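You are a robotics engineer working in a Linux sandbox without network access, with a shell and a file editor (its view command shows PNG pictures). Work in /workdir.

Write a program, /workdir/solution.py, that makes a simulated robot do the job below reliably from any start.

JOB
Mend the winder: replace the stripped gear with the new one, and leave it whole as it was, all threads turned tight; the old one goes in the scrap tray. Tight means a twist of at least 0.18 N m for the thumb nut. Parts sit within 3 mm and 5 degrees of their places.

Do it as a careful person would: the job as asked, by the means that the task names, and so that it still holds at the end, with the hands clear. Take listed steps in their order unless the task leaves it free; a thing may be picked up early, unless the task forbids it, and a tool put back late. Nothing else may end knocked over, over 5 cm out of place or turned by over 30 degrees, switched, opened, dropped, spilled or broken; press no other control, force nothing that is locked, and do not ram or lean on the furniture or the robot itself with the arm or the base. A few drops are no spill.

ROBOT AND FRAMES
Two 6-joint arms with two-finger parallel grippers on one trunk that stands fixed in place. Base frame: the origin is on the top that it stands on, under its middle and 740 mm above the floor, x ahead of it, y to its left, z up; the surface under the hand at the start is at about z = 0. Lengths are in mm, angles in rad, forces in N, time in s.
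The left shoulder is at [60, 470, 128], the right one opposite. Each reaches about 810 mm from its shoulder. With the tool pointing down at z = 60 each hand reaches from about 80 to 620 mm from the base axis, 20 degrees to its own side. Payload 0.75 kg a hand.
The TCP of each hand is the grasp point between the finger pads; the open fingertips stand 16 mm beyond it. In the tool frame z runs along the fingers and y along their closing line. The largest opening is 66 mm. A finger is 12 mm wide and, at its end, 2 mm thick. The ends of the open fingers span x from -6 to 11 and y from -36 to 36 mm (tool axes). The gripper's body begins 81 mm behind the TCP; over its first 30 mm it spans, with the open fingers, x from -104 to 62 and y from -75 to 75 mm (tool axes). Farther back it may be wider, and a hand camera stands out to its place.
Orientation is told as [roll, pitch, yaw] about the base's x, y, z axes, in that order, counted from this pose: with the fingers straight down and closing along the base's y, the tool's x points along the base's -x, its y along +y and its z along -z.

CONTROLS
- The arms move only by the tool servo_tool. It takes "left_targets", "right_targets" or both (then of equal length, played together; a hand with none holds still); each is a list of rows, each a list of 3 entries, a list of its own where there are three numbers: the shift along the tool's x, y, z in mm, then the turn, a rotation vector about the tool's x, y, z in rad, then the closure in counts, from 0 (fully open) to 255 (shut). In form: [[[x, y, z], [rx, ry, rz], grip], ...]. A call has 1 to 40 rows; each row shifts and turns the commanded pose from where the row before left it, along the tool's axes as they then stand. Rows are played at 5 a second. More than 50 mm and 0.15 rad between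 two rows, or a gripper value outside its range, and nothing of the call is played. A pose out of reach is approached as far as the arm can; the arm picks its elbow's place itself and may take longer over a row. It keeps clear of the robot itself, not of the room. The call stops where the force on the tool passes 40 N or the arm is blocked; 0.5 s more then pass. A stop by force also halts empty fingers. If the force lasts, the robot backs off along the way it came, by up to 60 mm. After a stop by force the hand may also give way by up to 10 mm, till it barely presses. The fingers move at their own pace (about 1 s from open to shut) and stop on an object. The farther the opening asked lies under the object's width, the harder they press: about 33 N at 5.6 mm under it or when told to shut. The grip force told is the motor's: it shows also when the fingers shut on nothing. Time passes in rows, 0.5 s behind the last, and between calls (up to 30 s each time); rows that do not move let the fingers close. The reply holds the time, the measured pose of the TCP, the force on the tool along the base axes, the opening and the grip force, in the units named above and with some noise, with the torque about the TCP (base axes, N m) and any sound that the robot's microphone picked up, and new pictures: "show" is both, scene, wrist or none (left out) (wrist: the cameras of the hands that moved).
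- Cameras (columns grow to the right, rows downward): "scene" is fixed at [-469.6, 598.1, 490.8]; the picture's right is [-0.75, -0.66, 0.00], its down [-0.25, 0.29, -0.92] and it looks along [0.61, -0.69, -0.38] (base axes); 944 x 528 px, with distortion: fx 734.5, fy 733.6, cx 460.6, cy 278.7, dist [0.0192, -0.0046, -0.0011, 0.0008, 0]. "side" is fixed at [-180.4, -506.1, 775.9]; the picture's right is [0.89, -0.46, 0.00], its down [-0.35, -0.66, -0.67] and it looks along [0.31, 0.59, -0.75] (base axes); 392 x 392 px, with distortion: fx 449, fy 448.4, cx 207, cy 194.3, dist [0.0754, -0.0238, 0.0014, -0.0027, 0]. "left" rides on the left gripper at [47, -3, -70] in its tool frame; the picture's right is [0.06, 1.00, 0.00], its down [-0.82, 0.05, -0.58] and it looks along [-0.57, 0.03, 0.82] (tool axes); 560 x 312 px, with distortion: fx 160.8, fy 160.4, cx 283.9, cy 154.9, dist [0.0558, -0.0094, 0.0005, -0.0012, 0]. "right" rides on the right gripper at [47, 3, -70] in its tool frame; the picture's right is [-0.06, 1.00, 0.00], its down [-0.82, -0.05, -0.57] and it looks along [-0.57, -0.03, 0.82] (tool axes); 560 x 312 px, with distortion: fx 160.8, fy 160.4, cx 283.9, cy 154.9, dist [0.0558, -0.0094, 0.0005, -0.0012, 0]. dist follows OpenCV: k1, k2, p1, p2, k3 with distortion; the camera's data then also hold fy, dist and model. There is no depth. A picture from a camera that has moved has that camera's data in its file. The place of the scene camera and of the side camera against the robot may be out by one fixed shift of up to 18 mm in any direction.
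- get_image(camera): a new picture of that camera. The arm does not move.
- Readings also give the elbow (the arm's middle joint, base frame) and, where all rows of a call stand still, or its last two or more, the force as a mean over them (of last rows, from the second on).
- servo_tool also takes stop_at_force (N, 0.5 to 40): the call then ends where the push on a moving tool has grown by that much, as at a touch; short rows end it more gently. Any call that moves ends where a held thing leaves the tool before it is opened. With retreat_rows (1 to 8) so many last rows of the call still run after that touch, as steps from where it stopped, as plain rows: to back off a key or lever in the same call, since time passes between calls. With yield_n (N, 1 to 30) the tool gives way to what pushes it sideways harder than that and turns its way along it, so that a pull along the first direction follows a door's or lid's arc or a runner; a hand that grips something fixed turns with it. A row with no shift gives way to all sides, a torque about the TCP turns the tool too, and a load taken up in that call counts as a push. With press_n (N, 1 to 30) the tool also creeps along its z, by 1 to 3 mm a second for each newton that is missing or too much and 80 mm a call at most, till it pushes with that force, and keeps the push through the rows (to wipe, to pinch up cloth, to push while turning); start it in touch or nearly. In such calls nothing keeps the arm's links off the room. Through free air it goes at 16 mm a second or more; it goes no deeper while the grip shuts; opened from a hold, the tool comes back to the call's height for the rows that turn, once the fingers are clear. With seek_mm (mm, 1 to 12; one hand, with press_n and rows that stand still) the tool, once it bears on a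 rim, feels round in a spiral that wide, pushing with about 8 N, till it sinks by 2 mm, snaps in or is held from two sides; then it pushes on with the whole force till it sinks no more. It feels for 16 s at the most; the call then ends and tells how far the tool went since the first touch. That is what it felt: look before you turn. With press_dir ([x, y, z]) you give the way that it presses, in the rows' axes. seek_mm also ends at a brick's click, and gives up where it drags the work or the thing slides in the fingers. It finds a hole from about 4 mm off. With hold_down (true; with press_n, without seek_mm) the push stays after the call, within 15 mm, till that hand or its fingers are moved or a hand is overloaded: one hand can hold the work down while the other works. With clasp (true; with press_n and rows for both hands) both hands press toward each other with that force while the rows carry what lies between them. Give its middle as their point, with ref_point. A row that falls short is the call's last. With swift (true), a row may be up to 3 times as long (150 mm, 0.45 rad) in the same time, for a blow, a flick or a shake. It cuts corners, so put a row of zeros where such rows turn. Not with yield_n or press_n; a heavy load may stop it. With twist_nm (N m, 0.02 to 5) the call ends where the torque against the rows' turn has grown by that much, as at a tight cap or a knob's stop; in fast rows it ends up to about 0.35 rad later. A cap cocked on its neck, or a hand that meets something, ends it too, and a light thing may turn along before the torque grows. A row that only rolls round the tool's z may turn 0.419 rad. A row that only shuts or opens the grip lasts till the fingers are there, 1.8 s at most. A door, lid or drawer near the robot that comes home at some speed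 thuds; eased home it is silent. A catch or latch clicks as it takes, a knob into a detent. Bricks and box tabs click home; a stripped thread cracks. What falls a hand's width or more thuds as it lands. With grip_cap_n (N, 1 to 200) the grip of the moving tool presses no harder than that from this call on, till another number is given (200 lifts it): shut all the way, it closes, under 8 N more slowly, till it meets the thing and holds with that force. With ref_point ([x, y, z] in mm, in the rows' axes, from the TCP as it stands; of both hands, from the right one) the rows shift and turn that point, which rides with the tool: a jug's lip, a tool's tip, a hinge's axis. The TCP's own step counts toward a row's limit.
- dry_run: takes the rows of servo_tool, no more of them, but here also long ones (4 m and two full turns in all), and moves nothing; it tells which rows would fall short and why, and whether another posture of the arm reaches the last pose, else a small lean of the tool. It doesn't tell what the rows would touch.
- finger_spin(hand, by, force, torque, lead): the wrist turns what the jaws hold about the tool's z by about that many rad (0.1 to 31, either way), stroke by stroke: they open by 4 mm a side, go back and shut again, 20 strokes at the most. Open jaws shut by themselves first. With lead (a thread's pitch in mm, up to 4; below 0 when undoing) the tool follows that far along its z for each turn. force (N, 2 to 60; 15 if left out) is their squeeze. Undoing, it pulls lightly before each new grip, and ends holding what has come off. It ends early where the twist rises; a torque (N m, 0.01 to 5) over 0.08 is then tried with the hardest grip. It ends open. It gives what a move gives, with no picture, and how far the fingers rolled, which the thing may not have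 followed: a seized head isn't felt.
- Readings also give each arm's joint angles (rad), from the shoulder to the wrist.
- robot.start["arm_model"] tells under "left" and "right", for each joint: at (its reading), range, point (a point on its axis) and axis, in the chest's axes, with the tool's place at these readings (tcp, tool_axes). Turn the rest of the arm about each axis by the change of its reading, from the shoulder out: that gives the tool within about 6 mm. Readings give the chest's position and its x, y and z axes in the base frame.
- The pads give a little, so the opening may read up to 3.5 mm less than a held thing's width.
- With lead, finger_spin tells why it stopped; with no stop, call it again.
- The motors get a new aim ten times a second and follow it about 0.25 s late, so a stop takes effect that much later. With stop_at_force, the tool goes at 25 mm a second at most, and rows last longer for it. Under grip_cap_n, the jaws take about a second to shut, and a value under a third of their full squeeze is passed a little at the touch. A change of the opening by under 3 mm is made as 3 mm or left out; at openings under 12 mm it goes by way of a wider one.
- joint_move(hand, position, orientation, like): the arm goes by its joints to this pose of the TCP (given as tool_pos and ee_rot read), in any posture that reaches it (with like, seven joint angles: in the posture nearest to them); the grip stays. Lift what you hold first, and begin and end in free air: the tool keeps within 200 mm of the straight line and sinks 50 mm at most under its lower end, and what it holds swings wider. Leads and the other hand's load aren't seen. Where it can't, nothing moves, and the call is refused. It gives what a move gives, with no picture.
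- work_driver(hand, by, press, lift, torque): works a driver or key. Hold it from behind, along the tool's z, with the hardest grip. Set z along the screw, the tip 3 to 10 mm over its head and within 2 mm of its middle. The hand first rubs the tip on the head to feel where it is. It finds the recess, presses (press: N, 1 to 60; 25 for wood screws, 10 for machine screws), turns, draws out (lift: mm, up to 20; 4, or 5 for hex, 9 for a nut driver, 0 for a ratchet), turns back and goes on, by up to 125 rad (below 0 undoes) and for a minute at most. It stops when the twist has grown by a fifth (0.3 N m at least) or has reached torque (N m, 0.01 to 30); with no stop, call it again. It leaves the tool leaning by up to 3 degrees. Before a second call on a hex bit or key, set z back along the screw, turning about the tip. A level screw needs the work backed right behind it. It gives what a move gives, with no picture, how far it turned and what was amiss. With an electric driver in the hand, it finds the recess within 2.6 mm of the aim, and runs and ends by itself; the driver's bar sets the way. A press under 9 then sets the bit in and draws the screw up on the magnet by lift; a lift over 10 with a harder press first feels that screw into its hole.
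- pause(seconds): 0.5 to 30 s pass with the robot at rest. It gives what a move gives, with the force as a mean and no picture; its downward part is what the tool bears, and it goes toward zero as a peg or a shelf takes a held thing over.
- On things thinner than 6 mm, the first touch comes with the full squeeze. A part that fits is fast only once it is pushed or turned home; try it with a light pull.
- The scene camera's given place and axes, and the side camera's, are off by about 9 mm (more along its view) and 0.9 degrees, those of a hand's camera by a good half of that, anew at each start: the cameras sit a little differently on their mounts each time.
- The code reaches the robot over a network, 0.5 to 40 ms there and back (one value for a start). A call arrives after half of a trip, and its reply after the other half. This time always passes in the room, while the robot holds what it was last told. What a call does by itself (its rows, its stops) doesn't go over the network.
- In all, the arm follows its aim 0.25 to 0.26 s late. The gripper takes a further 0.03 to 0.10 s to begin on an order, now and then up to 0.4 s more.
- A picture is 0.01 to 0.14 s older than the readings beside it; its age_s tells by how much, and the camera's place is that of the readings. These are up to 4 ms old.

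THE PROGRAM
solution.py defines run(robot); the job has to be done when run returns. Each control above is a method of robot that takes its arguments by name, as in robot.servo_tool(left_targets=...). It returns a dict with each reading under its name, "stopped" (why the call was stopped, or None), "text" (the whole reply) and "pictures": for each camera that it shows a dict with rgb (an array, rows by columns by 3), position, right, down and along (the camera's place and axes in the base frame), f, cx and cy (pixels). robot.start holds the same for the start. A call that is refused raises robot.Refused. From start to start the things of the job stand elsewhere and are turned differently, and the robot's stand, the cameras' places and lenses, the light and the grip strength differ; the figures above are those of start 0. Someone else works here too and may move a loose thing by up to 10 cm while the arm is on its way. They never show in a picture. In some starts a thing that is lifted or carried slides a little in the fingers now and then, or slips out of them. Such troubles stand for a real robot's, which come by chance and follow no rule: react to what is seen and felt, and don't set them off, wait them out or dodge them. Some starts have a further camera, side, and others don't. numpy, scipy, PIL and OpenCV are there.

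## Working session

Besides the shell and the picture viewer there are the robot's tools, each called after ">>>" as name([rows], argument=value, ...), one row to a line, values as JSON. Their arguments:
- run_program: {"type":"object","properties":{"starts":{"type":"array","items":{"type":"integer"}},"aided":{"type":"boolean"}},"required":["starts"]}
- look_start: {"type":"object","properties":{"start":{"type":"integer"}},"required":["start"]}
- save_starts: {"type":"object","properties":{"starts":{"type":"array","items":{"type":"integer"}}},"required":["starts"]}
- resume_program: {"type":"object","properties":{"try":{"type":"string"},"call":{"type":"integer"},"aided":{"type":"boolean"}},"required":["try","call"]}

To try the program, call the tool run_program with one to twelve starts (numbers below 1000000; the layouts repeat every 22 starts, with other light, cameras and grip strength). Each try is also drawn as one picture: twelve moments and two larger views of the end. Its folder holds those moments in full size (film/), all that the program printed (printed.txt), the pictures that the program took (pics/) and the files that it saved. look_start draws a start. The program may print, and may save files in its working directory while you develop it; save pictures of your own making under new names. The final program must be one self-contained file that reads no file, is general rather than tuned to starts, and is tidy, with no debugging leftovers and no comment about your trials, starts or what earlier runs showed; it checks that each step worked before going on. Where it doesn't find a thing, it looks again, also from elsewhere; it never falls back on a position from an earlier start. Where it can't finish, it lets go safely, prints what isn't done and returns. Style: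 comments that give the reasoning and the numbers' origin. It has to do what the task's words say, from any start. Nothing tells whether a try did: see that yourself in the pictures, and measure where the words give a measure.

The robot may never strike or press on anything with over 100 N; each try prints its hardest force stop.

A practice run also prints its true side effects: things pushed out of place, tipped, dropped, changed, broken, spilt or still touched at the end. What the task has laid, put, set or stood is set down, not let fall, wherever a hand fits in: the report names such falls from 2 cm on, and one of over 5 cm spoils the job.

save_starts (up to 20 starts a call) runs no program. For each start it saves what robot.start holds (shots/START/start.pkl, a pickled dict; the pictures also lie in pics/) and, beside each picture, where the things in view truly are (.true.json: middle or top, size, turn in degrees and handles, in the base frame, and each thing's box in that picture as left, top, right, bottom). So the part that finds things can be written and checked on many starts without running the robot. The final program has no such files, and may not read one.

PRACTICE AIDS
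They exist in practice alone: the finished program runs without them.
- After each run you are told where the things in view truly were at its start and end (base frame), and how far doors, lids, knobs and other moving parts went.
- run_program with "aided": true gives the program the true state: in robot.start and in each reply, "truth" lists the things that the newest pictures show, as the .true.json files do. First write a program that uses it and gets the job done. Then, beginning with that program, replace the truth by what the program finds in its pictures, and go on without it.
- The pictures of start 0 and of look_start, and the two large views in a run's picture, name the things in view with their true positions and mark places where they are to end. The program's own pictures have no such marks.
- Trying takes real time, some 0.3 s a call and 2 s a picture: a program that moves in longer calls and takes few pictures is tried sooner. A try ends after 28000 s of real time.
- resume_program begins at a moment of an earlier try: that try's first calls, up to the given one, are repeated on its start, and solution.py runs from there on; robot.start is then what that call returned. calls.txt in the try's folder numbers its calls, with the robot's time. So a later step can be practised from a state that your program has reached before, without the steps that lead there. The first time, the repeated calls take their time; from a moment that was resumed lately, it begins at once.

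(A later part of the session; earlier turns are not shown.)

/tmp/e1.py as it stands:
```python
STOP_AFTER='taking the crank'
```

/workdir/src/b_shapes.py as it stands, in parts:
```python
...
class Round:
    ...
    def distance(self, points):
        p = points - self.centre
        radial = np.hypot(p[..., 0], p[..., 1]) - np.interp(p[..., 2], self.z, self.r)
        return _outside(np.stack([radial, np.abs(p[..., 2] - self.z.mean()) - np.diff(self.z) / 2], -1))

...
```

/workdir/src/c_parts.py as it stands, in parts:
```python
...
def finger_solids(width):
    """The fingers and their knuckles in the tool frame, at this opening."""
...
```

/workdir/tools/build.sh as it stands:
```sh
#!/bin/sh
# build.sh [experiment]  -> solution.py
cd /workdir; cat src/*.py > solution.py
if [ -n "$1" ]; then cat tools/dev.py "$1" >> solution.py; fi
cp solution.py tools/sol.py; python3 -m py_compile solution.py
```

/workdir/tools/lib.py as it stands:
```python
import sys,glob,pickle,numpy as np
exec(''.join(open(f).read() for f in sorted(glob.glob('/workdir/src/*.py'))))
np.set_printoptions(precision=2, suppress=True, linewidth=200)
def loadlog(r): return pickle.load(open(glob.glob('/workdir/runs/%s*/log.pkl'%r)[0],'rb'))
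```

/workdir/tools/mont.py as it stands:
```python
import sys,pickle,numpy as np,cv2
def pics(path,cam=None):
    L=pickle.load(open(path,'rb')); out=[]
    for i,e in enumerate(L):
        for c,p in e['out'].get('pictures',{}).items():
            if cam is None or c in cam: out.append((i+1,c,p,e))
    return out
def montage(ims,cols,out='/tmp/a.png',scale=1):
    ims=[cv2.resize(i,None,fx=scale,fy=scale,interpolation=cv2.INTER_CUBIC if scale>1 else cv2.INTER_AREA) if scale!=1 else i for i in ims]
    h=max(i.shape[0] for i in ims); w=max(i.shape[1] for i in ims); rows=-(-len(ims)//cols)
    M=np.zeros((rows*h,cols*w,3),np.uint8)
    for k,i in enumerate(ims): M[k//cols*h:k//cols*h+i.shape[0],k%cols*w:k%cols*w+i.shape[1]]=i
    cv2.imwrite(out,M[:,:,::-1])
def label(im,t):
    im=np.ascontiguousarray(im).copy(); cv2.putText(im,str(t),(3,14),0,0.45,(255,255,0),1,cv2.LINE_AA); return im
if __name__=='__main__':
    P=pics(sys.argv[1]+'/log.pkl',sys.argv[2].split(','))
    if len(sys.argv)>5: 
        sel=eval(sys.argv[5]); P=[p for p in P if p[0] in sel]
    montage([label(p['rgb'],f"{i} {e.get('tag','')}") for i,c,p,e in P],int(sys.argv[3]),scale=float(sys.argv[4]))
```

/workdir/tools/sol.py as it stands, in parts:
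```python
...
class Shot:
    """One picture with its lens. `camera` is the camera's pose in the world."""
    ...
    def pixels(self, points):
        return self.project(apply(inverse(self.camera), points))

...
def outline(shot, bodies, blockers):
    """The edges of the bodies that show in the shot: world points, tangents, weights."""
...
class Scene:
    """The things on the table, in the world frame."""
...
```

```bash
cd /workdir && sed -i 's/- np.diff(self.z) \/ 2\], -1))/- np.ptp(self.z) \/ 2], -1))/' src/b_shapes.py && cat runs/016_start5/trace.txt && tools/build.sh /tmp/e1.py
```

```text
[0] mount [ 53.75  -8.44 -70.8 ] 0.97
[0] mount [ 38.39   2.36 -67.4 ] 0.93
[0] ===== finding the winder and the parts t=0
[2] move 1 miss [ 0.3  0.1 -1.1] hand [ 300.3 -469.9  318.9] yaw -0.00 w 66.0 F [10.6 -0.9 10.4] Tz 0.01
[4] move 1 miss [ 1.  -0.3 -3.9] hand [161.   99.7 316.1] yaw 0.00 w 66.0 F [ -2.8  16.3 -13.7] Tz -0.08
[4]   find winder [('0.78', [255.0, 120.0, 0.0], 0), ('0.77', [253.0, 119.0, 0.0], 0), ('0.77', [255.0, 120.0, 0.0], 0)]
[4]   find winder [('0.78', [0.0, 1.0, 0.0], 0), ('0.78', [-0.0, -0.0, 0.0], 0), ('0.78', [-2.0, -1.0, 0.0], 0)]
[4] fix l True 0.82/756 hand [-82.5  -4.1 318.8] yaw -0.04 moved [12.6 13.1  2.7] 3.3deg
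[4]   find leaflet [('0.52', [210.0, 114.0, 0.0], 62), ('0.52', [210.0, 114.0, 0.0], 62), ('0.52', [210.0, 114.0, 0.0], 62)]
[4]   track leaflet True 0.86/320 [206.7 110.4  -0.4] yaw 9.8 tilt 61.7 
[4]   find scrap tray [('0.92', [-6.0, 293.0, 0.0], 0), ('0.91', [-6.0, 293.0, 0.0], 0), ('0.91', [-6.0, 293.0, 0.0], 0)]
[4]   track scrap tray True 0.81/174 [ -4.8 294.3  -3.4] yaw 179.8 tilt 1.0 | TRUE [ -5. 290.  11.] yaw 0 tilt 0 z [0.0, 22.0]
[4]   find new gear [('0.32', [550.0, -196.0, 0.0], 0)]
[5] move 1 miss [ 0.7 -0.8 -8.2] hand [-20.1   7.  241.8] yaw -0.04 w 66.0 F [ 2.5 -6.7  6.5] Tz 0.09
[5] fix l True 0.75/772 hand [-19.9  10.5 241.8] yaw -0.04 moved [0.2 3.5 0. ] 0.2deg
[5]   find new gear [('0.80', [75.0, -205.0, 0.0], 0), ('0.26', [592.0, -202.0, 0.0], 0)]
[5]   track new gear True 0.92/171 [  72.4 -201.2    0.2] yaw -2.0 tilt 0.3 | TRUE [  72. -201.   11.] yaw 16 tilt 0 z [0.0, 22.0]
[6] move 1 miss [ 0.1 -1.   0.5] hand [-12.   -5.5 200.5] yaw 0.76 w 66.0 F [1.9 0.2 6.3] Tz 0.04
[6] fix l True 0.79/720 hand [-12.8  -5.4 200.6] yaw 0.77 moved [-0.8  0.1  0.1] 0.3deg
[7] move 1 miss [ 0.6  0.1 -4.9] hand [-10.6  19.5 195.1] yaw -0.84 w 66.0 F [  6.1 -15.4   4.5] Tz 0.04
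[7] fix l True 0.76/675 hand [-10.7  19.5 195. ] yaw -0.84 moved [-0.1 -0.1 -0.1] 0.1deg
[8] move 1 miss [-2.2 -0.4  4.2] hand [ 54.8 373.  324.2] yaw 0.02 w 66.0 F [ -9.2  -0.9 -11.3] Tz 0.01
[9] move 1 miss [-1.7  0.1 -5. ] hand [ -47.4 -124.8  245. ] yaw 0.92 w 66.0 F [ -6.9 -25.1 -13.3] Tz -0.05
[9]   find winder [('0.83', [-29.0, -16.0, 0.0], 0), ('0.80', [-32.0, -16.0, 0.0], 0), ('0.47', [-33.0, 14.0, 0.0], 0), ('0.30', [248.0, 19.0, 0.0], 0)]
[9] fix r True 0.86/685 hand [ -20.7 -104.4  244.9] yaw 0.95 moved [26.7 20.3 -0.1] 2.5deg
[10] move 1 miss [ 0.5 -0.4 -5.2] hand [-19.1 -86.7 194.8] yaw 1.72 w 66.0 F [-0.5 -1.4  3.9] Tz -0.02
[10] fix r True 0.88/609 hand [-19.7 -86.9 194.1] yaw 1.72 moved [-0.6 -0.1 -0.6] 0.0deg
[11] move 1 miss [ 0.4  0.5 -0.1] hand [-38.3 -71.3 199.9] yaw 0.11 w 66.0 F [ -5.9 -27.1 -12. ] Tz 0.03
[11] fix r True 0.85/529 hand [-37.9 -71.7 200.1] yaw 0.11 moved [ 0.3 -0.3  0.2] 0.2deg
[11] ===== bringing the new gear within reach t=32
[12] move 2 miss [-0.5 -1.6  1.4] hand [  72.8 -204.1   85.1] yaw -0.82 w 38.0 F [ -9.5 -13.6  -3.3] Tz -0.01
[12] fix r False 0.00/0 hand [  72.8 -204.    85.1] yaw -0.82 moved [-0.   0.1  0. ] 0.0deg
[12] PRINT , in g
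    t0=time.process_time(); r=f(*a,**k); CPU[name]=CPU.get(name,0)+time.process_time()-t0
                              ~^^^^^^^^
  File "solution.py", line 1031, in find
    for score, starts in self.guesses(thing, self.open & ~self.behind(alike), floors):
                         ~~~~~~~~~~~~^^^^^^^^^^^^^^^^^^^^^^^^^^^^^^^^^^^^^^^^^^^^^^^^
  File "solution.py", line 1021, in guesses
    for floor, point in floors(lambda height: self.shot.on_plane(direction, height + middle[2])):
                        ~~~~~~^^^^^^^^^^^^^^^^^^^^^^^^^^^^^^^^^^^^^^^^^^^^^^^^^^^^^^^^^^^^^^^^^^
  File "solution.py", line 1109, in anywhere
    heights = {round(self.floor_at(point_at(z), thing), 1) for z in range(0, 70, 5)}
                     ~~~~~~~~~~~~~^^^^^^^^^^^^^^^^^^^^
  File "solution.py", line 1100, in floor_at
    if solid.distance(np.r_[apply(inverse(other.pose), point)[:2], solid.top]) < 0.1]
       ~~~~~~~~~~~~~~^^^^^^^^^^^^^^^^^^^^^^^^^^^^^^^^^^^^^^^^^^^^^^^^^^^^^^^^^
  File "solution.py", line 236, in distance
    return _outside(np.stack([radial, np.abs(p[..., 2] - self.z.mean()) - np.diff(self.z) / 2], -1))
                    ~~~~~~~~^^^^^^^^^^^^^^^^^^^^^^^^^^^^^^^^^^^^^^^^^^^^^^^^^^^^^^^^^^^^^^^^^^^^^^^
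    raise ValueError('all input arrays must have the same shape')
ValueError: all input arrays must have the same shape

[12] cpu {'align': 0.5, 'find_mount': 0.2, '__init__': 0.2, 'choose_route': 0.3, 'move': 0.3, 'find': 1.3, 'fix': 1.4, 'align_thing': 0.1, 'track': 0.1, 'choose_viewpoint': 0.4, 'attempt': 3.6, 'choose_grip': 0.5}
[12] band [[[-0.005, 0.004], [-0.03, -0.002], [-0.013, 0.002], [-0.001, 0.003], [-0.003, 0.006], [-0.005, 0.005]], [[-0.004, 0.003], [-0.029, -0.005], [-0.009, 0.007], [-0.002, 0.003], [-0.012, -0.003], [-0.008, 0.001]]]
```

>>> run_program(starts=[5], aided=true)

```text
start 5: the program ran to its end; ended at 92 s after 38 calls; force stops 0; side effects: none; picture: runs/017_start5/film.png
truly, at the start (base frame, mm): drive gear middle [235.0, 160.0, 47.0], turned -90.0 degrees; cone gear middle [235.0, 55.0, 44.0], turned -90.0 degrees; new gear middle [307.0, -101.0, 11.0], turned -74.0 degrees; gear cover middle [235.0, 115.0, 37.0], turned -90.0 degrees; thumb nut middle [235.0, 100.0, 65.0], turned -90.0 degrees; crank middle [235.0, 181.0, 88.0], turned -90.0 degrees; yarn cone middle [235.0, 55.0, 99.0], turned -90.0 degrees; winder scrap top [230.0, 390.0, 4.0], turned -90.0 degrees; scrap tray middle [230.0, 390.0, 11.0], turned -90.0 degrees; leaflet middle [535.0, 228.0, 133.0], turned -79.0 degrees; yarn cake middle [565.0, -405.0, 30.0], turned -180.0 degrees; yarn cake middle [600.0, -510.0, 30.0], turned -180.0 degrees
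truly, at the end (base frame, mm): drive gear middle [235.0, 160.0, 47.0], turned -90.0 degrees; cone gear middle [235.0, 55.0, 44.0], turned -89.0 degrees; new gear middle [125.0, -40.0, 11.0], turned -71.0 degrees; gear cover middle [235.0, 115.0, 37.0], turned -90.0 degrees; thumb nut middle [235.0, 100.0, 65.0], turned -90.0 degrees; crank middle [235.0, 181.0, 88.0], turned -90.0 degrees; yarn cone middle [133.0, 30.0, 41.0], turned -90.0 degrees; winder scrap top [230.0, 390.0, 4.0], turned -90.0 degrees; yarn cake middle [565.0, -405.0, 30.0], turned -180.0 degrees; scrap tray middle [230.0, 390.0, 11.0], turned -90.0 degrees; yarn cake middle [600.0, -510.0, 30.0], turned -180.0 degrees; yarn cake middle [600.0, -300.0, 30.0], turned -180.0 degrees; leaflet middle [535.0, 228.0, 133.0], turned -79.0 degrees
```

```bash
cd /workdir && sed -n '/bringing/,$p' runs/017_start5/trace.txt | cut -c1-230; tools/build.sh /tmp/e0.py
```

```text
[11] ===== bringing the new gear within reach t=32
[12] move 2 miss [1.7 0.6 1.1] hand [  75.  -202.2   84.7] yaw -0.82 w 38.0 F [-10.2 -12.9  -3.6] Tz -0.02
[12] fix r False 0.00/0 hand [  75.  -202.1   84.7] yaw -0.82 moved [ 0.   0.1 -0. ] 0.1deg
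[12]   find new gear [('0.81', [71.0, -201.0, 0.0], 0), ('0.39', [374.0, -751.0, 0.0], 0), ('0.27', [391.0, -586.0, 0.0], 0)]
[12]   track new gear True 0.91/169 [  70.6 -201.9   -0.2] yaw -2.2 tilt 0.1 | TRUE [  72. -201.   11.] yaw 16 tilt 0 z [0.0, 22.0]
[13] move 1 miss [-0.4  1.2  1.3] hand [  71.6 -202.2   47.6] yaw -0.82 w 38.0 F [2.4 4.6 5.6] Tz 0.02
[13] fix r False 0.00/0 hand [  71.6 -202.1   47.6] yaw -0.82 moved [ 0.  0. -0.] 0.0deg
[13]   find new gear [('0.82', [70.0, -201.0, 0.0], 0), ('0.63', [330.0, -528.0, 0.0], 0)]
[13]   track new gear True 0.88/150 [  70.4 -201.8    0.5] yaw -2.1 tilt 0.1 | TRUE [  72. -201.   11.] yaw 16 tilt 0 z [0.0, 22.0]
[13] settle 0.8 hand [  71.6 -202.1   47.6] yaw -0.82 w 38.0 F [2.4 4.6 5.6] Tz 0.02
[14] move 1 miss [-0.1  0.  -1.1] hand [  71.7 -203.2   27.9] yaw -0.83 w 38.0 F [3.7 5.8 3.8] Tz -0.01
[14] fix r False 0.00/0 hand [  71.7 -203.2   27.9] yaw -0.83 moved [ 0.  0. -0.] 0.0deg
[14]   find new gear [('0.70', [70.0, -204.0, 0.0], 0), ('0.67', [68.0, -202.0, 0.0], 0)]
[14]   track new gear True 0.90/140 [  70.7 -202.    -0.1] yaw -2.3 tilt 0.1 | TRUE [  72. -201.   11.] yaw 16 tilt 0 z [0.0, 22.0]
[14] settle 0.7 hand [  71.7 -203.2   27.9] yaw -0.83 w 38.0 F [3.7 5.8 3.8] Tz -0.01
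[15] fingers 0 gf 33.2 hand [  71.2 -203.6   26.9] yaw -0.83 w 19.6 F [0.2 1.4 6. ] Tz -0.02
[16] move 1 miss [-0.3 -0.3 -6.9] hand [  71.  -203.9   36. ] yaw -0.83 w 19.6 F [-0.8 -1.1 -8.6] Tz 0.02 load [  69.7 -203.2    9. ]
[16] fix r False 0.00/0 hand [  71.  -203.9   36. ] yaw -0.83 moved [ 0.  0. -0.] 0.0deg
[16]   grasp new gear 0.89 in hand [ 1.4 -0.1 27.2] lean [-0.1  0.1] w 19.6 load [  69.7 -203.4    8.8] yaw -1.8 tilt 1.1 | TRUE [  71. -202.   20.] yaw 16 tilt 1 z [8.0, 31.0]
[16] spot cover [-136.1   49.5    0. ] yaw -0.0 tilt 0.0
[16] spot new gear [-110.9 -139.9    0. ] yaw -0.0 tilt 0.0
[17] move 3 miss [-0.1  0.4  0.5] hand [-110.  -140.4   43.7] yaw -0.80 w 19.6 F [2.2 4.  5.4] Tz 0.05 load [-111.  -139.4   16.5]
[17] fix r True 0.60/32 hand [-110.  -139.9   43.9] yaw -0.80 moved [0.  0.5 0.2] 0.0deg
[17]   grasp new gear 0.88 in hand [ 1.5 -0.1 27.1] lean [-0.1  0.1] w 19.6 load [-111.  -138.9   16.8] yaw -0.0 tilt 0.2 | TRUE [-110. -140.   27.] yaw 18 tilt 0 z [17.0, 38.0]
[18] move 1 miss [-0.3  0.4 -0.8] hand [-110.1 -140.5   30.3] yaw -0.80 w 19.6 F [0.5 1.9 4.8] Tz 0.05 load [-111.2 -139.6    3.2]
[19] move 1 miss [-0.5  0.8  2.1] hand [-110.3 -140.1   27.2] yaw -0.80 w 19.6 F [ 1.4  7.9 13.4] Tz 0.01 load [-111.3 -139.2    0.1]
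[21] fingers 38 gf 0.1 hand [-109.8 -140.1   27.3] yaw -0.80 w 37.6 F [-0.1 -1.9 -0.7] Tz -0.05
[22] move 1 miss [ 0.2 -0.3 -5.3] hand [-109.8 -140.3   77. ] yaw -0.80 w 37.6 F [ 0.3 -3.  -8.2] Tz -0.01
[22] fix r True 0.71/71 hand [-109.3 -141.2   76.3] yaw -0.80 moved [ 0.5 -0.9 -0.7] 0.1deg
[22]   find new gear [('0.84', [-112.0, -140.0, 0.0], 0), ('0.62', [339.0, -544.0, 0.0], 0)]
[22]   track new gear True 0.94/168 [-110.7 -140.3   -0.1] yaw 0.3 tilt 0.1 | TRUE [-110. -140.   11.] yaw 19 tilt 0 z [0.0, 22.0]
[22] ===== taking the yarn cone off t=59
[23] move 1 miss [-3.1  0.1  1. ] hand [  77.9 -564.6  321. ] yaw 0.03 w 37.6 F [-10.5   1.6 -12.2] Tz -0.12
[24] move 1 miss [ 0.2  0.3 -1.6] hand [  2.2 -44.7 181.4] yaw 0.01 w 52.0 F [-6.7 16.6 -7.1] Tz -0.05
[24] fix l True 0.75/723 hand [  1.3 -44.9 180.9] yaw 0.01 moved [-0.9 -0.2 -0.5] 0.2deg
[25] move 1 miss [ 0.1 -0.5 -1.1] hand [  2.1 -45.5 144.9] yaw 0.00 w 52.0 F [ 1.9 -3.4  5.5] Tz 0.04
[25] fix l True 0.73/671 hand [  2.5 -45.5 144.5] yaw 0.00 moved [ 0.4  0.  -0.4] 0.1deg
[25] settle 0.8 hand [  2.5 -45.5 144.5] yaw 0.00 w 52.0 F [ 1.9 -3.4  5.5] Tz 0.04
[26] move 1 miss [ 0.3  0.2 -1.4] hand [  2.3 -44.8 126.6] yaw 0.00 w 52.0 F [ 1.7 -2.6  5.9] Tz 0.08
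[26] fix l True 0.73/641 hand [  2.1 -44.9 126.5] yaw 0.00 moved [-0.2 -0.1 -0.1] 0.1deg
[29] settle 1.0 hand [  1.7 -44.5 127. ] yaw -0.00 w 52.0 F [ 2.8 -3.5 -3.5] Tz 0.01
[30] fingers 0 gf 33.0 hand [  1.7 -44.6 127.4] yaw -0.00 w 30.8 F [ 1.4 -3.3 -0.5] Tz -0.02
[31]   > heard: pop
[31] move 1 miss [-0.7  0.3 -1.7] hand [  1.  -44.3 153.7] yaw -0.00 w 30.8 F [ 0.   0.3 -8.6] Tz 0.04 load [ -0.8 -43.8  84.3]
[31] fix l True 0.70/459 hand [  1.  -44.2 153.9] yaw -0.00 moved [0.  0.1 0.2] 0.1deg
[31]   grasp yarn cone 0.80 in hand [ 1.2 -1.2 68.8] lean [0.6 1.3] w 30.8 load [ -0.5 -44.3  85.1] yaw -0.1 tilt 0.5 | TRUE [ -1. -44. 125.] yaw 0 tilt 0 z [85.0, 166.0]
[31] spot cover [-136.1   49.5    0. ] yaw -0.0 tilt 0.0
[31] spot yarn cone [-102.8  -69.6    0. ] yaw -0.0 tilt 0.0
[32] move 2 miss [0.1 0.2 0.2] hand [-100.8  -69.9   85. ] yaw -0.00 w 30.8 F [ 0.8 -3.2  5.8] Tz 0.02 load [-102.8  -69.5   16.2]
[32] fix l True 0.78/126 hand [-101.6  -69.6   84.5] yaw -0.00 moved [-0.9  0.3 -0.4] 0.1deg
[32]   grasp yarn cone 0.79 in hand [ 1.1 -1.2 68.8] lean [0.6 1.4] w 30.8 load [-103.7  -69.4   15.7] yaw -0.1 tilt 0.2 | TRUE [-103.  -69.   56.] yaw 0 tilt 0 z [15.0, 97.0]
[33] move 1 miss [ 0.1 -0.2 -0.5] hand [-100.8  -70.3   72.3] yaw -0.00 w 30.8 F [ 0.3 -2.   5. ] Tz 0.03 load [-102.6  -70.     3.5]
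[34] move 1 miss [ 0.1 -0.6  1.9] hand [-100.9  -70.7   68.7] yaw -0.00 w 30.8 F [ 1.  -6.6 12.6] Tz 0.01 load [-102.7  -70.4   -0.1]
[35] move 1 miss [ 0.1 -0.6  5.4] hand [-100.9  -70.7   68.7] yaw 0.00 w 30.8 F [ 0.4  0.3 14.5] Tz 0.08 load [-102.6  -70.6   -0.1]
[37] fingers 52 gf 0.1 hand [-101.3  -70.5   68.9] yaw 0.00 w 51.8 F [ 0.7 -3.8 -0.3] Tz 0.02
[38] move 1 miss [-0.2  0.3 -1.2] hand [-101.   -71.3  122.7] yaw 0.00 w 51.8 F [ 1.   1.5 -7.4] Tz -0.05
[38] fix l True 0.87/324 hand [-100.5  -71.1  122.8] yaw 0.00 moved [0.4 0.3 0.1] 0.1deg
[38]   find yarn cone [('0.95', [-103.0, -70.0, 0.0], 0), ('0.35', [459.0, -183.0, 0.0], 0)]
[38]   track yarn cone True 0.81/183 [-102.4  -70.2   -0. ] yaw 0.1 tilt 0.2 | TRUE [-102.  -70.   41.] yaw 0 tilt 0 z [0.0, 81.0]
[38] ===== taking the crank off t=92
[38] cpu {'align': 1.0, 'find_mount': 0.1, '__init__': 0.1, 'choose_route': 1.1, 'move': 0.6, 'find': 1.5, 'fix': 1.7, 'align_thing': 0.4, 'track': 0.3, 'choose_viewpoint': 0.4, 'attempt': 13.3, 'choose_grip': 1.3, 'settle': 0.0, 
[38] band [[[-0.002, 0.005], [-0.038, -0.004], [-0.019, -0.001], [0.0, 0.004], [-0.002, 0.008], [-0.004, 0.005]], [[-0.002, 0.003], [-0.032, -0.001], [-0.016, 0.003], [-0.002, 0.002], [-0.006, 0.0], [-0.004, 0.0]]]
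```

>>> run_program(starts=[5,0,10,13], aided=true)

```text
start 5: the program ran to its end; ended at 730 s after 390 calls; force stops 1, the hardest at 41 N; side effects: none; picture: runs/018_start5/film.png
truly, at the start (base frame, mm): drive gear middle [235.0, 160.0, 47.0], turned -90.0 degrees; cone gear middle [235.0, 55.0, 44.0], turned -90.0 degrees; new gear middle [307.0, -101.0, 11.0], turned -74.0 degrees; gear cover middle [235.0, 115.0, 37.0], turned -90.0 degrees; thumb nut middle [235.0, 100.0, 65.0], turned -90.0 degrees; crank middle [235.0, 181.0, 88.0], turned -90.0 degrees; yarn cone middle [235.0, 55.0, 99.0], turned -90.0 degrees; winder scrap top [230.0, 390.0, 4.0], turned -90.0 degrees; scrap tray middle [230.0, 390.0, 11.0], turned -90.0 degrees; leaflet middle [535.0, 228.0, 133.0], turned -79.0 degrees; yarn cake middle [565.0, -405.0, 30.0], turned -180.0 degrees; yarn cake middle [600.0, -510.0, 30.0], turned -180.0 degrees
truly, at the end (base frame, mm): drive gear middle [235.0, 160.0, 47.0], turned -91.0 degrees; cone gear middle [235.0, 55.0, 44.0], turned -90.0 degrees; new gear middle [235.0, 100.0, 29.0], turned 107.0 degrees; gear cover middle [234.0, 115.0, 37.0], turned -90.0 degrees; thumb nut middle [235.0, 100.0, 65.0], turned -177.0 degrees; crank middle [237.0, 181.0, 88.0], turned -95.0 degrees; yarn cone middle [132.0, 30.0, 41.0], turned -90.0 degrees; winder scrap top [230.0, 390.0, 4.0], turned -90.0 degrees; scrap tray middle [230.0, 390.0, 11.0], turned -90.0 degrees; yarn cake middle [565.0, -405.0, 30.0], turned -180.0 degrees; yarn cake middle [600.0, -510.0, 30.0], turned -180.0 degrees; leaflet middle [535.0, 228.0, 133.0], turned -79.0 degrees; yarn cake middle [600.0, -300.0, 30.0], turned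 -180.0 degrees
[161] While fitting the cover: the cover has moved.
[276] While fitting the crank: the crank slipped out of the fingers.
[299] While fitting the crank: the crank does not sit right.
[332] While fitting the crank: stopped in row 1 (left hand): the force on the tool passed its limit at 41 N (the readings are from after the stop); the commanded pose is now the measured one.
[344] While fitting the crank: the crank has not snapped home.
[357] While fitting the crank: the crank has not snapped home.
[371] While fitting the crank: the crank has not snapped home.
[385] While fitting the crank: the crank has not snapped home.
[390] Stopped, as it went wrong too often. Not done: fitting the crank; fitting the yarn cone; taking the hands away.

start 0: the program ran to its end; ended at 874 s after 491 calls; force stops 0; side effects: none; picture: runs/018_start0/film.png
truly, at the start (base frame, mm): drive gear middle [135.0, 60.0, 47.0], turned -90.0 degrees; cone gear middle [135.0, -45.0, 44.0], turned -90.0 degrees; new gear middle [46.0, -242.0, 11.0], turned 80.0 degrees; gear cover middle [135.0, 15.0, 37.0], turned -90.0 degrees; thumb nut middle [135.0, 0.0, 65.0], turned -90.0 degrees; crank middle [135.0, 81.0, 88.0], turned -90.0 degrees; yarn cone middle [135.0, -45.0, 99.0], turned -90.0 degrees; winder scrap top [130.0, 290.0, 4.0], turned -90.0 degrees; leaflet middle [390.0, 130.0, 133.0], turned -86.0 degrees; scrap tray middle [130.0, 290.0, 11.0], turned -90.0 degrees; yarn cake middle [500.0, -400.0, 30.0], turned -180.0 degrees
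truly, at the end (base frame, mm): drive gear middle [135.0, 60.0, 47.0], turned -89.0 degrees; cone gear middle [135.0, -45.0, 44.0], turned -90.0 degrees; new gear middle [135.0, 0.0, 29.0], turned -162.0 degrees; gear cover middle [134.0, 15.0, 37.0], turned -89.0 degrees; thumb nut middle [135.0, 0.0, 65.0], turned -135.0 degrees; crank middle [137.0, 83.0, 87.0], turned -94.0 degrees; yarn cone middle [127.0, 177.0, 41.0], turned -90.0 degrees; stripped gear middle [129.0, 291.0, 15.0], turned -161.0 degrees; winder scrap top [130.0, 290.0, 4.0], turned -90.0 degrees; yarn cake middle [465.0, -505.0, 30.0], turned -180.0 degrees; yarn cake middle [500.0, -400.0, 30.0], turned -180.0 degrees; yarn cake middle [500.0, -610.0, 30.0], turned -180.0 degrees; scrap tray middle [130.0, 290.0, 11.0], turned -90.0 degrees; leaflet middle [390.0, 130.0, 133.0], turned -86.0 degrees
[24] While taking the yarn cone off: the yarn cone does not come off.
[169] While fitting the new gear: the new gear does not sit right.
[404] While screwing the thumb nut tight: the thumb nut does not get tight.
[465] While fitting the crank: the crank is not where it was.
[491] Stopped, as the crank is nowhere to be seen. Not done: fitting the crank; fitting the yarn cone; taking the hands away.

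start 10: the program ran to its end; ended at 749 s after 410 calls; force stops 0; side effects: none; picture: runs/018_start10/film.png
truly, at the start (base frame, mm): drive gear middle [235.0, 160.0, 47.0], turned -90.0 degrees; cone gear middle [235.0, 55.0, 44.0], turned -90.0 degrees; new gear middle [83.0, 199.0, 11.0], turned 103.0 degrees; gear cover middle [235.0, 115.0, 37.0], turned -90.0 degrees; thumb nut middle [235.0, 100.0, 65.0], turned -90.0 degrees; crank middle [235.0, 181.0, 88.0], turned -90.0 degrees; yarn cone middle [235.0, 55.0, 99.0], turned -90.0 degrees; winder scrap top [230.0, 390.0, 4.0], turned -90.0 degrees; leaflet middle [417.0, 214.0, 133.0], turned -90.0 degrees; scrap tray middle [230.0, 390.0, 11.0], turned -90.0 degrees; yarn cake middle [565.0, -405.0, 30.0], turned -180.0 degrees; yarn cake middle [600.0, -510.0, 30.0], turned -180.0 degrees
truly, at the end (base frame, mm): drive gear middle [235.0, 160.0, 47.0], turned -85.0 degrees; cone gear middle [235.0, 55.0, 44.0], turned -91.0 degrees; new gear middle [235.0, 100.0, 29.0], turned 145.0 degrees; gear cover middle [235.0, 115.0, 37.0], turned -90.0 degrees; thumb nut middle [235.0, 100.0, 65.0], turned -20.0 degrees; crank middle [235.0, 181.0, 88.0], turned -91.0 degrees; yarn cone middle [235.0, 55.0, 99.0], turned -90.0 degrees; stripped gear middle [231.0, 392.0, 15.0], turned -161.0 degrees; winder scrap top [230.0, 390.0, 4.0], turned -90.0 degrees; scrap tray middle [230.0, 390.0, 11.0], turned -90.0 degrees; leaflet middle [417.0, 214.0, 133.0], turned -90.0 degrees; yarn cake middle [565.0, -405.0, 30.0], turned -180.0 degrees; yarn cake middle [600.0, -510.0, 30.0], turned -180.0 degrees
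[140] While fitting the cover: the cover has moved.
[271] While fitting the crank: the crank does not sit right.
[314] While fitting the crank: the crank has not snapped home.
[328] While fitting the crank: the crank has not snapped home.
[352] While fitting the crank: the crank does not sit right.
[410] The winder is mended.

start 13: the program ran to its end; ended at 319 s after 156 calls; force stops 0; side effects: none; picture: runs/018_start13/film.png
truly, at the start (base frame, mm): drive gear middle [135.0, 60.0, 47.0], turned -90.0 degrees; cone gear middle [135.0, -45.0, 44.0], turned -90.0 degrees; new gear middle [239.0, -108.0, 11.0], turned -31.0 degrees; gear cover middle [135.0, 15.0, 37.0], turned -90.0 degrees; thumb nut middle [135.0, 0.0, 65.0], turned -90.0 degrees; crank middle [135.0, 81.0, 88.0], turned -90.0 degrees; yarn cone middle [135.0, -45.0, 99.0], turned -90.0 degrees; winder scrap top [130.0, 290.0, 4.0], turned -90.0 degrees; leaflet middle [344.0, 176.0, 133.0], turned -95.0 degrees; scrap tray middle [130.0, 290.0, 11.0], turned -90.0 degrees; yarn cake middle [500.0, -400.0, 30.0], turned 180.0 degrees
truly, at the end (base frame, mm): drive gear middle [135.0, 60.0, 47.0], turned -90.0 degrees; cone gear middle [135.0, -45.0, 44.0], turned -91.0 degrees; new gear middle [239.0, -108.0, 11.0], turned -31.0 degrees; gear cover middle [25.0, 150.0, 21.0], turned -90.0 degrees; thumb nut middle [195.0, 203.0, 6.0], turned -23.0 degrees; crank middle [202.0, 164.0, 20.0], turned -176.0 degrees; yarn cone middle [125.0, 174.0, 41.0], turned -90.0 degrees; stripped gear middle [132.0, 291.0, 15.0], turned -179.0 degrees; winder scrap top [130.0, 290.0, 4.0], turned -90.0 degrees; yarn cake middle [465.0, -505.0, 30.0], turned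 180.0 degrees; yarn cake middle [500.0, -400.0, 30.0], turned 180.0 degrees; leaflet middle [344.0, 176.0, 133.0], turned -95.0 degrees; yarn cake middle [500.0, -610.0, 30.0], turned 180.0 degrees; scrap tray middle [130.0, 290.0, 11.0], turned -90.0 degrees
[26] While taking the yarn cone off: the yarn cone does not come off.
[127] While fitting the new gear: no hand can get at the new gear.
[131] While fitting the new gear: no hand can get at the new gear.
[135] While fitting the new gear: no hand can get at the new gear.
[139] While fitting the new gear: no hand can get at the new gear.
[143] While fitting the new gear: no hand can get at the new gear.
[147] While fitting the new gear: no hand can get at the new gear.
[151] While fitting the new gear: no hand can get at the new gear.
[156] Stopped, as it went wrong too often. Not done: fitting the new gear; fitting the cover; screwing the thumb nut tight; fitting the crank; fitting the yarn cone; taking the hands away.
```

```bash
cd /workdir; cat > tools/tr.sh <<'E'
#!/bin/sh
# tr.sh RUN from to [grep]
awk -v a=$2 -v b=$3 '{n=substr($1,2,length($1)-2)+0; if($1!~/^\[[0-9]+\]$/) n=last; last=n; if(n>=a&&n<=b) print}' /workdir/runs/$1/trace.txt | grep -E "${4:-.}" | sed 's/  */ /g; s/\[ /[/g; s/ \]/]/g' | cut -c1-${W:-200}
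E
chmod +x tools/tr.sh; grep ===== runs/018_start5/trace.txt; tools/tr.sh 018_start5 262 345 | grep -v "fix l True"
```

```text
[0] ===== finding the winder and the parts t=0
[11] ===== bringing the new gear within reach t=32
[26] ===== taking the yarn cone off t=64
[40] ===== taking the crank off t=97
[53] ===== taking the thumb nut off t=130
[107] ===== taking the cover off t=249
[119] ===== putting the stripped gear in the tray t=284
[132] ===== fitting the new gear t=310
[159] ===== fitting the cover t=357
[183] ===== screwing the thumb nut tight t=405
[264] ===== fitting the crank t=560
[263] fingers 40 gf 0.0 hand [-1.3 -0.3 79.] yaw -2.46 w 39.8 F [-1.2 0.5 -6.6] Tz -0.01
[264] move 1 miss [0.8 -1.2 7.2] hand [-0.6 -0.4 141.2] yaw -2.44 w 39.8 F [1.6 0. -8.5] Tz -0.04
[264] track thumb nut True 0.81/59 [0. -0.1 57.3] yaw 0.0 tilt 0.3 | TRUE [0. 0. 65.] yaw -87 tilt 0 z [59.0, 71.0]
[264] ===== fitting the crank t=560
[265] move 1 miss [-5. -2.4 4.7] hand [-24.1 170.8 78.9] yaw 0.29 w 39.8 F [7.5 -8.8 -2.4] Tz -0.09
[265] find crank [('0.86', [-1.0, 174.0, 4.0], 16), ('0.85', [-2.0, 173.0, 4.0], 16), ('0.85', [-1.0, 173.0, 4.0], 16), ('0.70', [87.0, -22.0, 4.0], 16)]
[265] track crank True 0.77/130 [0.1 173.4 4.4] yaw 90.4 tilt 19.5 | TRUE [-26. 173. 20.] yaw 91 tilt 17 z [-13.0, 52.0]
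[266] move 1 miss [-3.3 -1.7 1.8] hand [-14.2 170.8 43.2] yaw 0.29 w 39.8 F [0.9 -1.4 7.2] Tz 0.19
[266] find crank [('1.00', [55.0, 4.0, 20.0], 16), ('0.78', [-2.0, 172.0, 4.0], 16), ('0.77', [-2.0, 172.0, 4.0], 16), ('0.76', [-0.0, 172.0, 4.0], 16)]
[266] track crank False 0.00/0 [54.6 4.5 19.5] yaw 66.4 tilt 16.0 | TRUE [-26. 173. 20.] yaw 91 tilt 17 z [-13.0, 52.0]
[266] track crank True 0.55/132 [-0.6 172.6 4.] yaw 89.1 tilt 16.9 | TRUE [-26. 173. 20.] yaw 91 tilt 17 z [-13.0, 52.0]
[269] settle 0.9 hand [-11.3 172.4 42.] yaw 0.25 w 39.8 F [-2.2 6. 2.] Tz -0.04
[270] move 1 miss [-0.4 0.5 -0.5] hand [-5.2 173.5 23.7] yaw 0.26 w 39.8 F [-0.5 -1.2 7.3] Tz 0.19
[270] find crank [('0.78', [-1.0, 173.0, 4.0], 16), ('0.78', [-1.0, 173.0, 4.0], 16), ('0.78', [-1.0, 173.0, 4.0], 16)]
[270] track crank True 0.53/127 [0.1 172.9 3.8] yaw 94.3 tilt 17.3 | TRUE [-26. 173. 20.] yaw 91 tilt 17 z [-13.0, 52.0]
[273] settle 0.5 hand [-4.5 172.8 24.2] yaw 0.33 w 39.8 F [-0.3 -1.6 -3.9] Tz 0.11
[274] fingers 0 gf 32.9 hand [-4.1 173.5 24.] yaw 0.33 w 22.4 F [-1.4 -1.4 0.9] Tz 0.04
[275] move 1 miss [0.5 -1.2 1.3] hand [-3.6 172.4 41.3] yaw 0.33 w 22.4 F [0.5 0. -11.] Tz -0.15 load [0.4 172.1 21.1]
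[275] grasp crank 0.09 in hand [0.8 -0. 21.4] lean [3.9 0.4] w 22.4 load [1.6 172.8 20.5] yaw 91.7 tilt 21.0 | TRUE [-26. 172. 37.] yaw 92 tilt 17 z [5.0, 69.0]
[276] > stopped in row 6 (left hand): the held thing left the tool; the commanded pose is now the measured one
[276] PRINT While fitting the crank: the crank slipped out of the fingers.
[277] move 1 miss [4.6 0.8 1.3] hand [1.1 167.8 146.7] yaw 0.22 w 0.0 F [0.8 -1.7 -9.] Tz -0.14
[280] move 1 miss [6.1 1.9 -3.1] hand [-7.1 168.6 176.9] yaw -0.01 w 0.0 F [-8. 8.1 -6.4] Tz 0.00
[280] find crank [('0.85', [25.0, 181.0, 4.0], 16), ('0.84', [25.0, 182.0, 4.0], 16), ('0.52', [3.0, 180.0, 4.0], 16)]
[280] track crank True 0.86/125 [26.5 180.9 5.2] yaw 94.4 tilt 17.0 | TRUE [1. 178. 20.] yaw 95 tilt 17 z [-13.0, 52.0]
[281] move 1 miss [2.2 3.4 -3.3] hand [8.6 182.1 74.6] yaw 0.31 w 40.0 F [0.4 -0.5 8.1] Tz 0.14
[281] find crank [('0.85', [25.0, 181.0, 4.0], 16), ('0.84', [25.0, 181.0, 4.0], 16), ('0.84', [25.0, 180.0, 4.0], 16)]
[281] track crank True 0.86/129 [26.7 181.1 4.2] yaw 93.6 tilt 19.7 | TRUE [1. 178. 20.] yaw 95 tilt 17 z [-13.0, 52.0]
[282] move 1 miss [0.9 1.4 -1.4] hand [16.6 180.7 39.8] yaw 0.30 w 40.0 F [0.6 -1.2 7.4] Tz 0.20
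[282] find crank [('0.79', [25.0, 180.0, 4.0], 16), ('0.79', [25.0, 181.0, 4.0], 16), ('0.79', [25.0, 180.0, 4.0], 16)]
[282] track crank True 0.55/130 [25.4 180.4 4.3] yaw 92.6 tilt 16.3 | TRUE [1. 178. 20.] yaw 95 tilt 17 z [-13.0, 52.0]
[284] settle 0.9 hand [16.2 180.1 40.8] yaw 0.28 w 40.0 F [4.8 -2.5 -8.3] Tz -0.10
[285] move 1 miss [2.7 1.8 -0.4] hand [24.1 182.3 24.1] yaw 0.30 w 40.0 F [-0.9 -3. 6.8] Tz 0.16
[285] find crank [('0.80', [26.0, 181.0, 4.0], 16), ('0.80', [26.0, 181.0, 4.0], 16), ('0.80', [26.0, 181.0, 4.0], 16)]
[285] track crank True 0.57/126 [26.9 181.1 4.2] yaw 96.1 tilt 18.1 | TRUE [1. 178. 20.] yaw 95 tilt 17 z [-13.0, 52.0]
[287] settle 0.5 hand [22.2 180.7 24.7] yaw 0.36 w 40.0 F [-4.3 4.1 3.5] Tz 0.07
[288] fingers 0 gf 32.8 hand [22.5 180.8 24.7] yaw 0.36 w 22.4 F [-3.5 3.5 5.2] Tz 0.17
[289] move 1 miss [0.4 -0.6 -0.1] hand [22.9 180.2 40.6] yaw 0.34 w 22.4 F [0. -0.1 -11.1] Tz -0.16 load [27.2 180.5 20.]
[289] grasp crank 0.12 in hand [1.3 0. 21.4] lean [3.1 0.1] w 22.4 load [28.3 181. 19.4] yaw 92.9 tilt 21.3 | TRUE [1. 178. 36.] yaw 93 tilt 17 z [3.0, 68.0]
[290] move 2 miss [0.2 0.1 -2.] hand [0.9 57.7 113.3] yaw -1.31 w 22.4 F [-5.8 12.7 -3.6] Tz 0.05 load [0.3 60.2 92.]
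[290] grasp crank 0.17 in hand [1.5 -0. 21.4] lean [2.8 0.3] w 22.4 load [0.6 59.8 92.1] yaw -1.0 tilt 0.5 | TRUE [1. 80. 117.] yaw -1 tilt 5 z [91.0, 143.0]
[291] move 1 miss [-0.2 0.1 0.1] hand [0.5 57.6 101.4] yaw -1.29 w 22.4 F [0.3 -1.6 5.3] Tz -0.08 load [-0.2 60.1 80.1]
[291] grasp crank 0.20 in hand [1.4 -0.1 21.4] lean [2.9 0.5] w 22.4 load [-0.1 60. 79.8] yaw 0.1 tilt 0.4 | TRUE [0. 80. 105.] yaw 0 tilt 4 z [79.0, 131.0]
[291] settle 0.5 hand [0.6 57.6 101.2] yaw -1.29 w 22.4 F [0.3 -1.6 5.3] Tz -0.08 load [-0.1 60. 79.8]
[292] move 1 miss [-0.3 0. -0.5] hand [0.2 57.6 90.8] yaw -1.28 w 22.4 F [1.5 -2. 6.2] Tz 0.03 load [-0.3 60.1 69.5]
[293] move 1 miss [1. -0.9 2.7] hand [1.6 56.7 86.] yaw -1.30 w 22.4 F [0.6 -2.8 14.3] Tz 0.03 load [1.1 59. 64.7]
[294] grasp crank 0.22 in hand [1.4 -0.2 21.4] lean [2.9 0.5] w 22.4 load [1.1 58.8 64.6] yaw -0.9 tilt 0.3 | TRUE [1. 79. 90.] yaw -1 tilt 4 z [64.0, 116.0]
[295] roll 0.02 True hand [1.8 56.5 85.6] yaw -1.30 w 22.4 F [2.6 -6.6 15.7] Tz 0.01 load [1.2 58.8 64.3]
[297] fingers 39.8 gf 0.0 hand [2. 56.6 85.8] yaw -1.30 w 39.6 F [-1.3 0.3 -0.4] Tz 0.00
[298] move 1 miss [-0.6 0.3 -2.5] hand [1.5 54.4 138.2] yaw -1.31 w 39.6 F [1.5 0.7 -9.5] Tz 0.00
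[298] track crank True 0.54/130 [0.2 60.2 65.2] yaw 2.9 tilt 1.1 | TRUE [-2. 83. 87.] yaw 4 tilt 6 z [60.0, 115.0]
[299] PRINT While fitting the crank: the crank does not sit right.
[300] fingers 52 gf 0.1 hand [1.8 54.3 137.9] yaw -1.31 w 51.6 F [-0.6 0.7 3.2] Tz 0.01
[301] move 1 miss [0.5 -0.9 -2.6] hand [2.2 53.4 176.9] yaw -1.33 w 51.6 F [0.1 -1.2 -9.3] Tz 0.01
[304] move 1 miss [1.4 -0.2 -0.6] hand [3. 59.4 140.2] yaw -1.25 w 39.6 F [7.8 -14. 2.1] Tz -0.03
[304] track crank True 0.59/130 [0.5 60.2 65.1] yaw 4.1 tilt 0.6 | TRUE [-2. 83. 87.] yaw 4 tilt 6 z [60.0, 115.0]
[305] move 1 miss [0.4 -0.1 0.1] hand [1.9 58.5 103.7] yaw -1.24 w 39.6 F [1.6 -0.5 5.7] Tz 0.00
[305] track crank True 0.49/128 [0.5 60.3 65.4] yaw 4.8 tilt 0.6 | TRUE [-2. 83. 87.] yaw 4 tilt 6 z [60.0, 115.0]
[305] settle 0.7 hand [1.9 58.3 103.6] yaw -1.24 w 39.6 F [1.6 -0.5 5.7] Tz 0.00
[306] move 1 miss [0.3 0.1 -1.2] hand [1.5 58.7 84.6] yaw -1.23 w 39.6 F [1.7 -1.3 5.7] Tz 0.00
[306] track crank True 0.54/127 [0.6 60.2 65.5] yaw 4.8 tilt 0.5 | TRUE [-2. 83. 87.] yaw 4 tilt 6 z [60.0, 115.0]
[309] settle 0.9 hand [0.9 58.8 85.9] yaw -1.22 w 39.6 F [1.6 -2.3 -0.4] Tz -0.03
[310] fingers 0 gf 32.8 hand [1. 58.8 85.9] yaw -1.22 w 22.4 F [1.9 -3.1 1.] Tz 0.02
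[311] move 1 miss [0.3 -0.2 -1.9] hand [1.3 58.6 110.5] yaw -1.22 w 22.4 F [0.4 -0.9 -9.5] Tz 0.01 load [0.7 60. 90.1]
[311] grasp crank 0.14 in hand [1.4 -0. 20.4] lean [-0.1 0.2] w 22.4 load [0.6 60.1 90.2] yaw 4.6 tilt 0.7 | TRUE [-2. 83. 112.] yaw 4 tilt 6 z [85.0, 139.0]
[312] move 1 miss [0.1 0.4 -1.3] hand [0.4 59. 113.1] yaw -1.31 w 22.4 F [6.6 -8.6 -3.1] Tz 0.06 load [0.1 60.5 92.7]
[312] grasp crank 0.15 in hand [-1.5 0.3 17.5] lean [11.8 -0.2] w 22.4 load [1.2 57.7 95.5] yaw -1.1 tilt 11.7 | TRUE [0. 83. 115.] yaw -1 tilt 6 z [88.0, 142.0]
[313] move 1 miss [0.5 -0.6 -0.5] hand [0.9 57.3 96.9] yaw -1.30 w 22.2 F [-5.4 13.4 -3.] Tz -0.05 load [0.6 59.4 79.5]
[313] grasp crank 0.24 in hand [-1.5 0.3 17.5] lean [11.8 -0.2] w 22.2 load [0.6 59.4 80.] yaw 0.3 tilt 0.3 | TRUE [1. 81. 104.] yaw -4 tilt 6 z [77.0, 131.0]
[316] settle 0.5 hand [0.1 58. 98.] yaw -1.30 w 22.2 F [-1.9 1.7 -0.2] Tz 0.00 load [-0.3 60.1 80.6]
[317] move 1 miss [0.5 -0.4 7.3] hand [0.9 57.5 94.8] yaw -1.29 w 21.8 F [1.7 -4.8 22.4] Tz 0.10 load [0.6 59.5 77.3]
[318] > the left tool went since the first touch: [1.4, -1.9, -12.3]
[318] > heard: snap
[318] > stopped in row 3 (left hand): it sank and bears again, or is held from two sides; the commanded pose is now the measured one
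[319] move 1 miss [1.7 -1.9 4.2] hand [2.1 56. 83.6] yaw -1.31 w 21.8 F [8.7 -14.3 -2.1] Tz 0.11 load [1.9 57.9 66.1]
[320] grasp crank 0.13 in hand [-1.5 0.3 17.5] lean [11.8 -0.2] w 21.8 load [1.6 57.7 66.2] yaw -0.3 tilt 0.8 | TRUE [3. 81. 90.] yaw -6 tilt 1 z [66.0, 114.0]
[322] fingers 39.8 gf 0.2 hand [2.6 55.8 84.1] yaw -1.30 w 39.8 F [5.2 -8.4 -1.4] Tz 0.05
[323] move 1 miss [-0.5 0. 4.6] hand [4.7 45.6 142.7] yaw -1.31 w 39.8 F [0.7 0.7 -7.8] Tz 0.01
[323] track crank True 0.52/126 [0.1 59.9 64.9] yaw -1.7 tilt 0.3 | TRUE [2. 81. 88.] yaw -5 tilt 0 z [64.0, 111.0]
[325] move 1 miss [-0.2 -0.8 -3.2] hand [0.9 55.4 121.1] yaw -1.31 w 0.0 F [7. -13.6 1.3] Tz 0.04
[326] move 1 miss [1.2 -0.1 0.3] hand [2.2 56. 103.6] yaw -1.31 w 0.0 F [1.6 -1.4 6.3] Tz 0.06
[326] settle 0.9 hand [2.1 56.1 103.4] yaw -1.31 w 0.0 F [1.6 -1.4 6.3] Tz 0.06
[327] move 1 miss [1.1 -0.2 3.1] hand [2.1 55.9 100.4] yaw -1.31 w 0.0 F [4.1 -5.8 18.6] Tz 0.06
[328] press hand [2.2 55.9 100.5] yaw -1.31 w 0.0 F [3.7 -6. 22.4] Tz 0.11
[329] press hand [2.2 55.9 100.6] yaw -1.31 w 0.0 F [2. -3.6 24.6] Tz 0.07
[330] press hand [2.1 56. 100.6] yaw -1.31 w 0.0 F [1. -0.9 30.4] Tz 0.08
[331] press hand [2.1 56. 100.6] yaw -1.31 w 0.0 F [0.2 -1.4 34.9] Tz 0.12
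[332] > stopped in row 1 (left hand): the force on the tool passed its limit at 41 N (the readings are from after the stop); the commanded pose is now the measured one
[332] PRINT While fitting the crank: stopped in row 1 (left hand): the force on the tool passed its limit at 41 N (the readings are from after the stop); the commanded pose is now the measured one.
[333] move 1 miss [0.8 -0.7 5.3] hand [3.8 55.5 160.9] yaw -1.31 w 0.0 F [0.2 0.2 -9.1] Tz -0.06
[336] move 1 miss [-0.4 0.3 0.3] hand [0.6 56.4 124.6] yaw -1.31 w 0.0 F [2.2 -1.2 6.4] Tz -0.08
[337] move 1 miss [-0.4 0.9 -0.6] hand [0.6 57.1 102.7] yaw -1.31 w 0.0 F [1.2 -2.3 6.2] Tz 0.05
[337] settle 0.5 hand [0.7 56.7 102.9] yaw -1.31 w 0.0 F [1.2 -2.3 6.2] Tz 0.05
[338] move 1 miss [0.2 -0.3 3.1] hand [1.2 55.9 100.4] yaw -1.31 w 0.0 F [1.6 -2.9 15.5] Tz 0.09
[339] press hand [1.3 55.9 100.4] yaw -1.31 w 0.0 F [1.6 -1.5 23.1] Tz 0.07
[340] press hand [1.4 55.9 100.5] yaw -1.31 w 0.0 F [0.6 -2.9 26.] Tz 0.13
[341] press hand [1.4 56. 100.6] yaw -1.31 w 0.0 F [-0.1 0. 31.6] Tz 0.15
[342] press hand [1.4 56.1 100.6] yaw -1.31 w 0.0 F [-2.3 0.9 36.8] Tz 0.14
[344] move 1 miss [0.2 -0.1 -1.8] hand [1.3 56. 137.5] yaw -1.31 w 40.0 F [0.4 -0.5 -8.8] Tz 0.01
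[344] PRINT While fitting the crank: the crank has not snapped home.
[345] fingers 52 gf 0.0 hand [1.2 56.3 140.7] yaw -1.31 w 52.0 F [0.4 1.9 -7.2] Tz -0.01
```

```bash
cd /workdir && cat > tools/show.py <<'E'
# show.py RUN calls cols scale [crop x0,y0,x1,y1] [raw]: pictures with model outlines
from lib import *
from mont import montage,label
def unpack(p): return dict(p,rgb=cv2.imdecode(p['rgb'],1) if p['rgb'].ndim<3 else p['rgb'])
def shot_of(L,i):
    e=L[i]; n=[x for x in e.get('notes',[]) if 'camera' in x]
    side=n[-1]['side'] if n else list(e['out']['pictures'])[0]
    s=Shot(unpack(e['out']['pictures'][side]))
    if n: s.camera=n[-1]['camera']
    return s,(n[-1] if n else None)
if __name__=='__main__':
    L=loadlog(sys.argv[1]); sc=Scene(); T={t.name:t for t in sc.things}; k=float(sys.argv[4]); ims=[]
    crop=eval(sys.argv[5]) if len(sys.argv)>5 and sys.argv[5]!='-' else (0,0,560,312); raw=len(sys.argv)>6
    for i in eval(sys.argv[2]):
        if not L[i]['out'].get('pictures'): continue
        s,n=shot_of(L,i); im=s.image
        if raw and sys.argv[6]=='g': im=255*(im/255)**.55
        im=cv2.resize(im.astype(np.uint8),None,fx=k,fy=k,interpolation=cv2.INTER_CUBIC)
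        def draw(bodies,col):
            p,t,w=outline(s,bodies,[(finger_solids(n['width']),n['hand'])])
            for u in s.pixels(p): cv2.circle(im,(int((u[0]+.5)*k),int((u[1]+.5)*k)),1 if k>1.4 else 0,col,-1)
        if n and not (raw and sys.argv[6]=='raw'):
            tr={x['track']:x for x in L[i]['notes'] if 'track' in x}
            draw([(T[m].solids,p) for m,p in n['poses'].items() if p is not None and m not in tr],(0,255,0))
            for m,x in tr.items(): draw([(T[m].solids,x['pose'])],(255,0,255) if x['ok'] else (255,0,0))
        ims.append(label(im[int(crop[1]*k):int(crop[3]*k),int(crop[0]*k):int(crop[2]*k)],i))
    montage(ims,int(sys.argv[3]))
E
cd tools && python3 show.py 018_start5 "[265,266,270,275,290,291,298,305,306,312,320,323]" 4 2 "(170,0,400,250)" g
```

```text
(no output)
```

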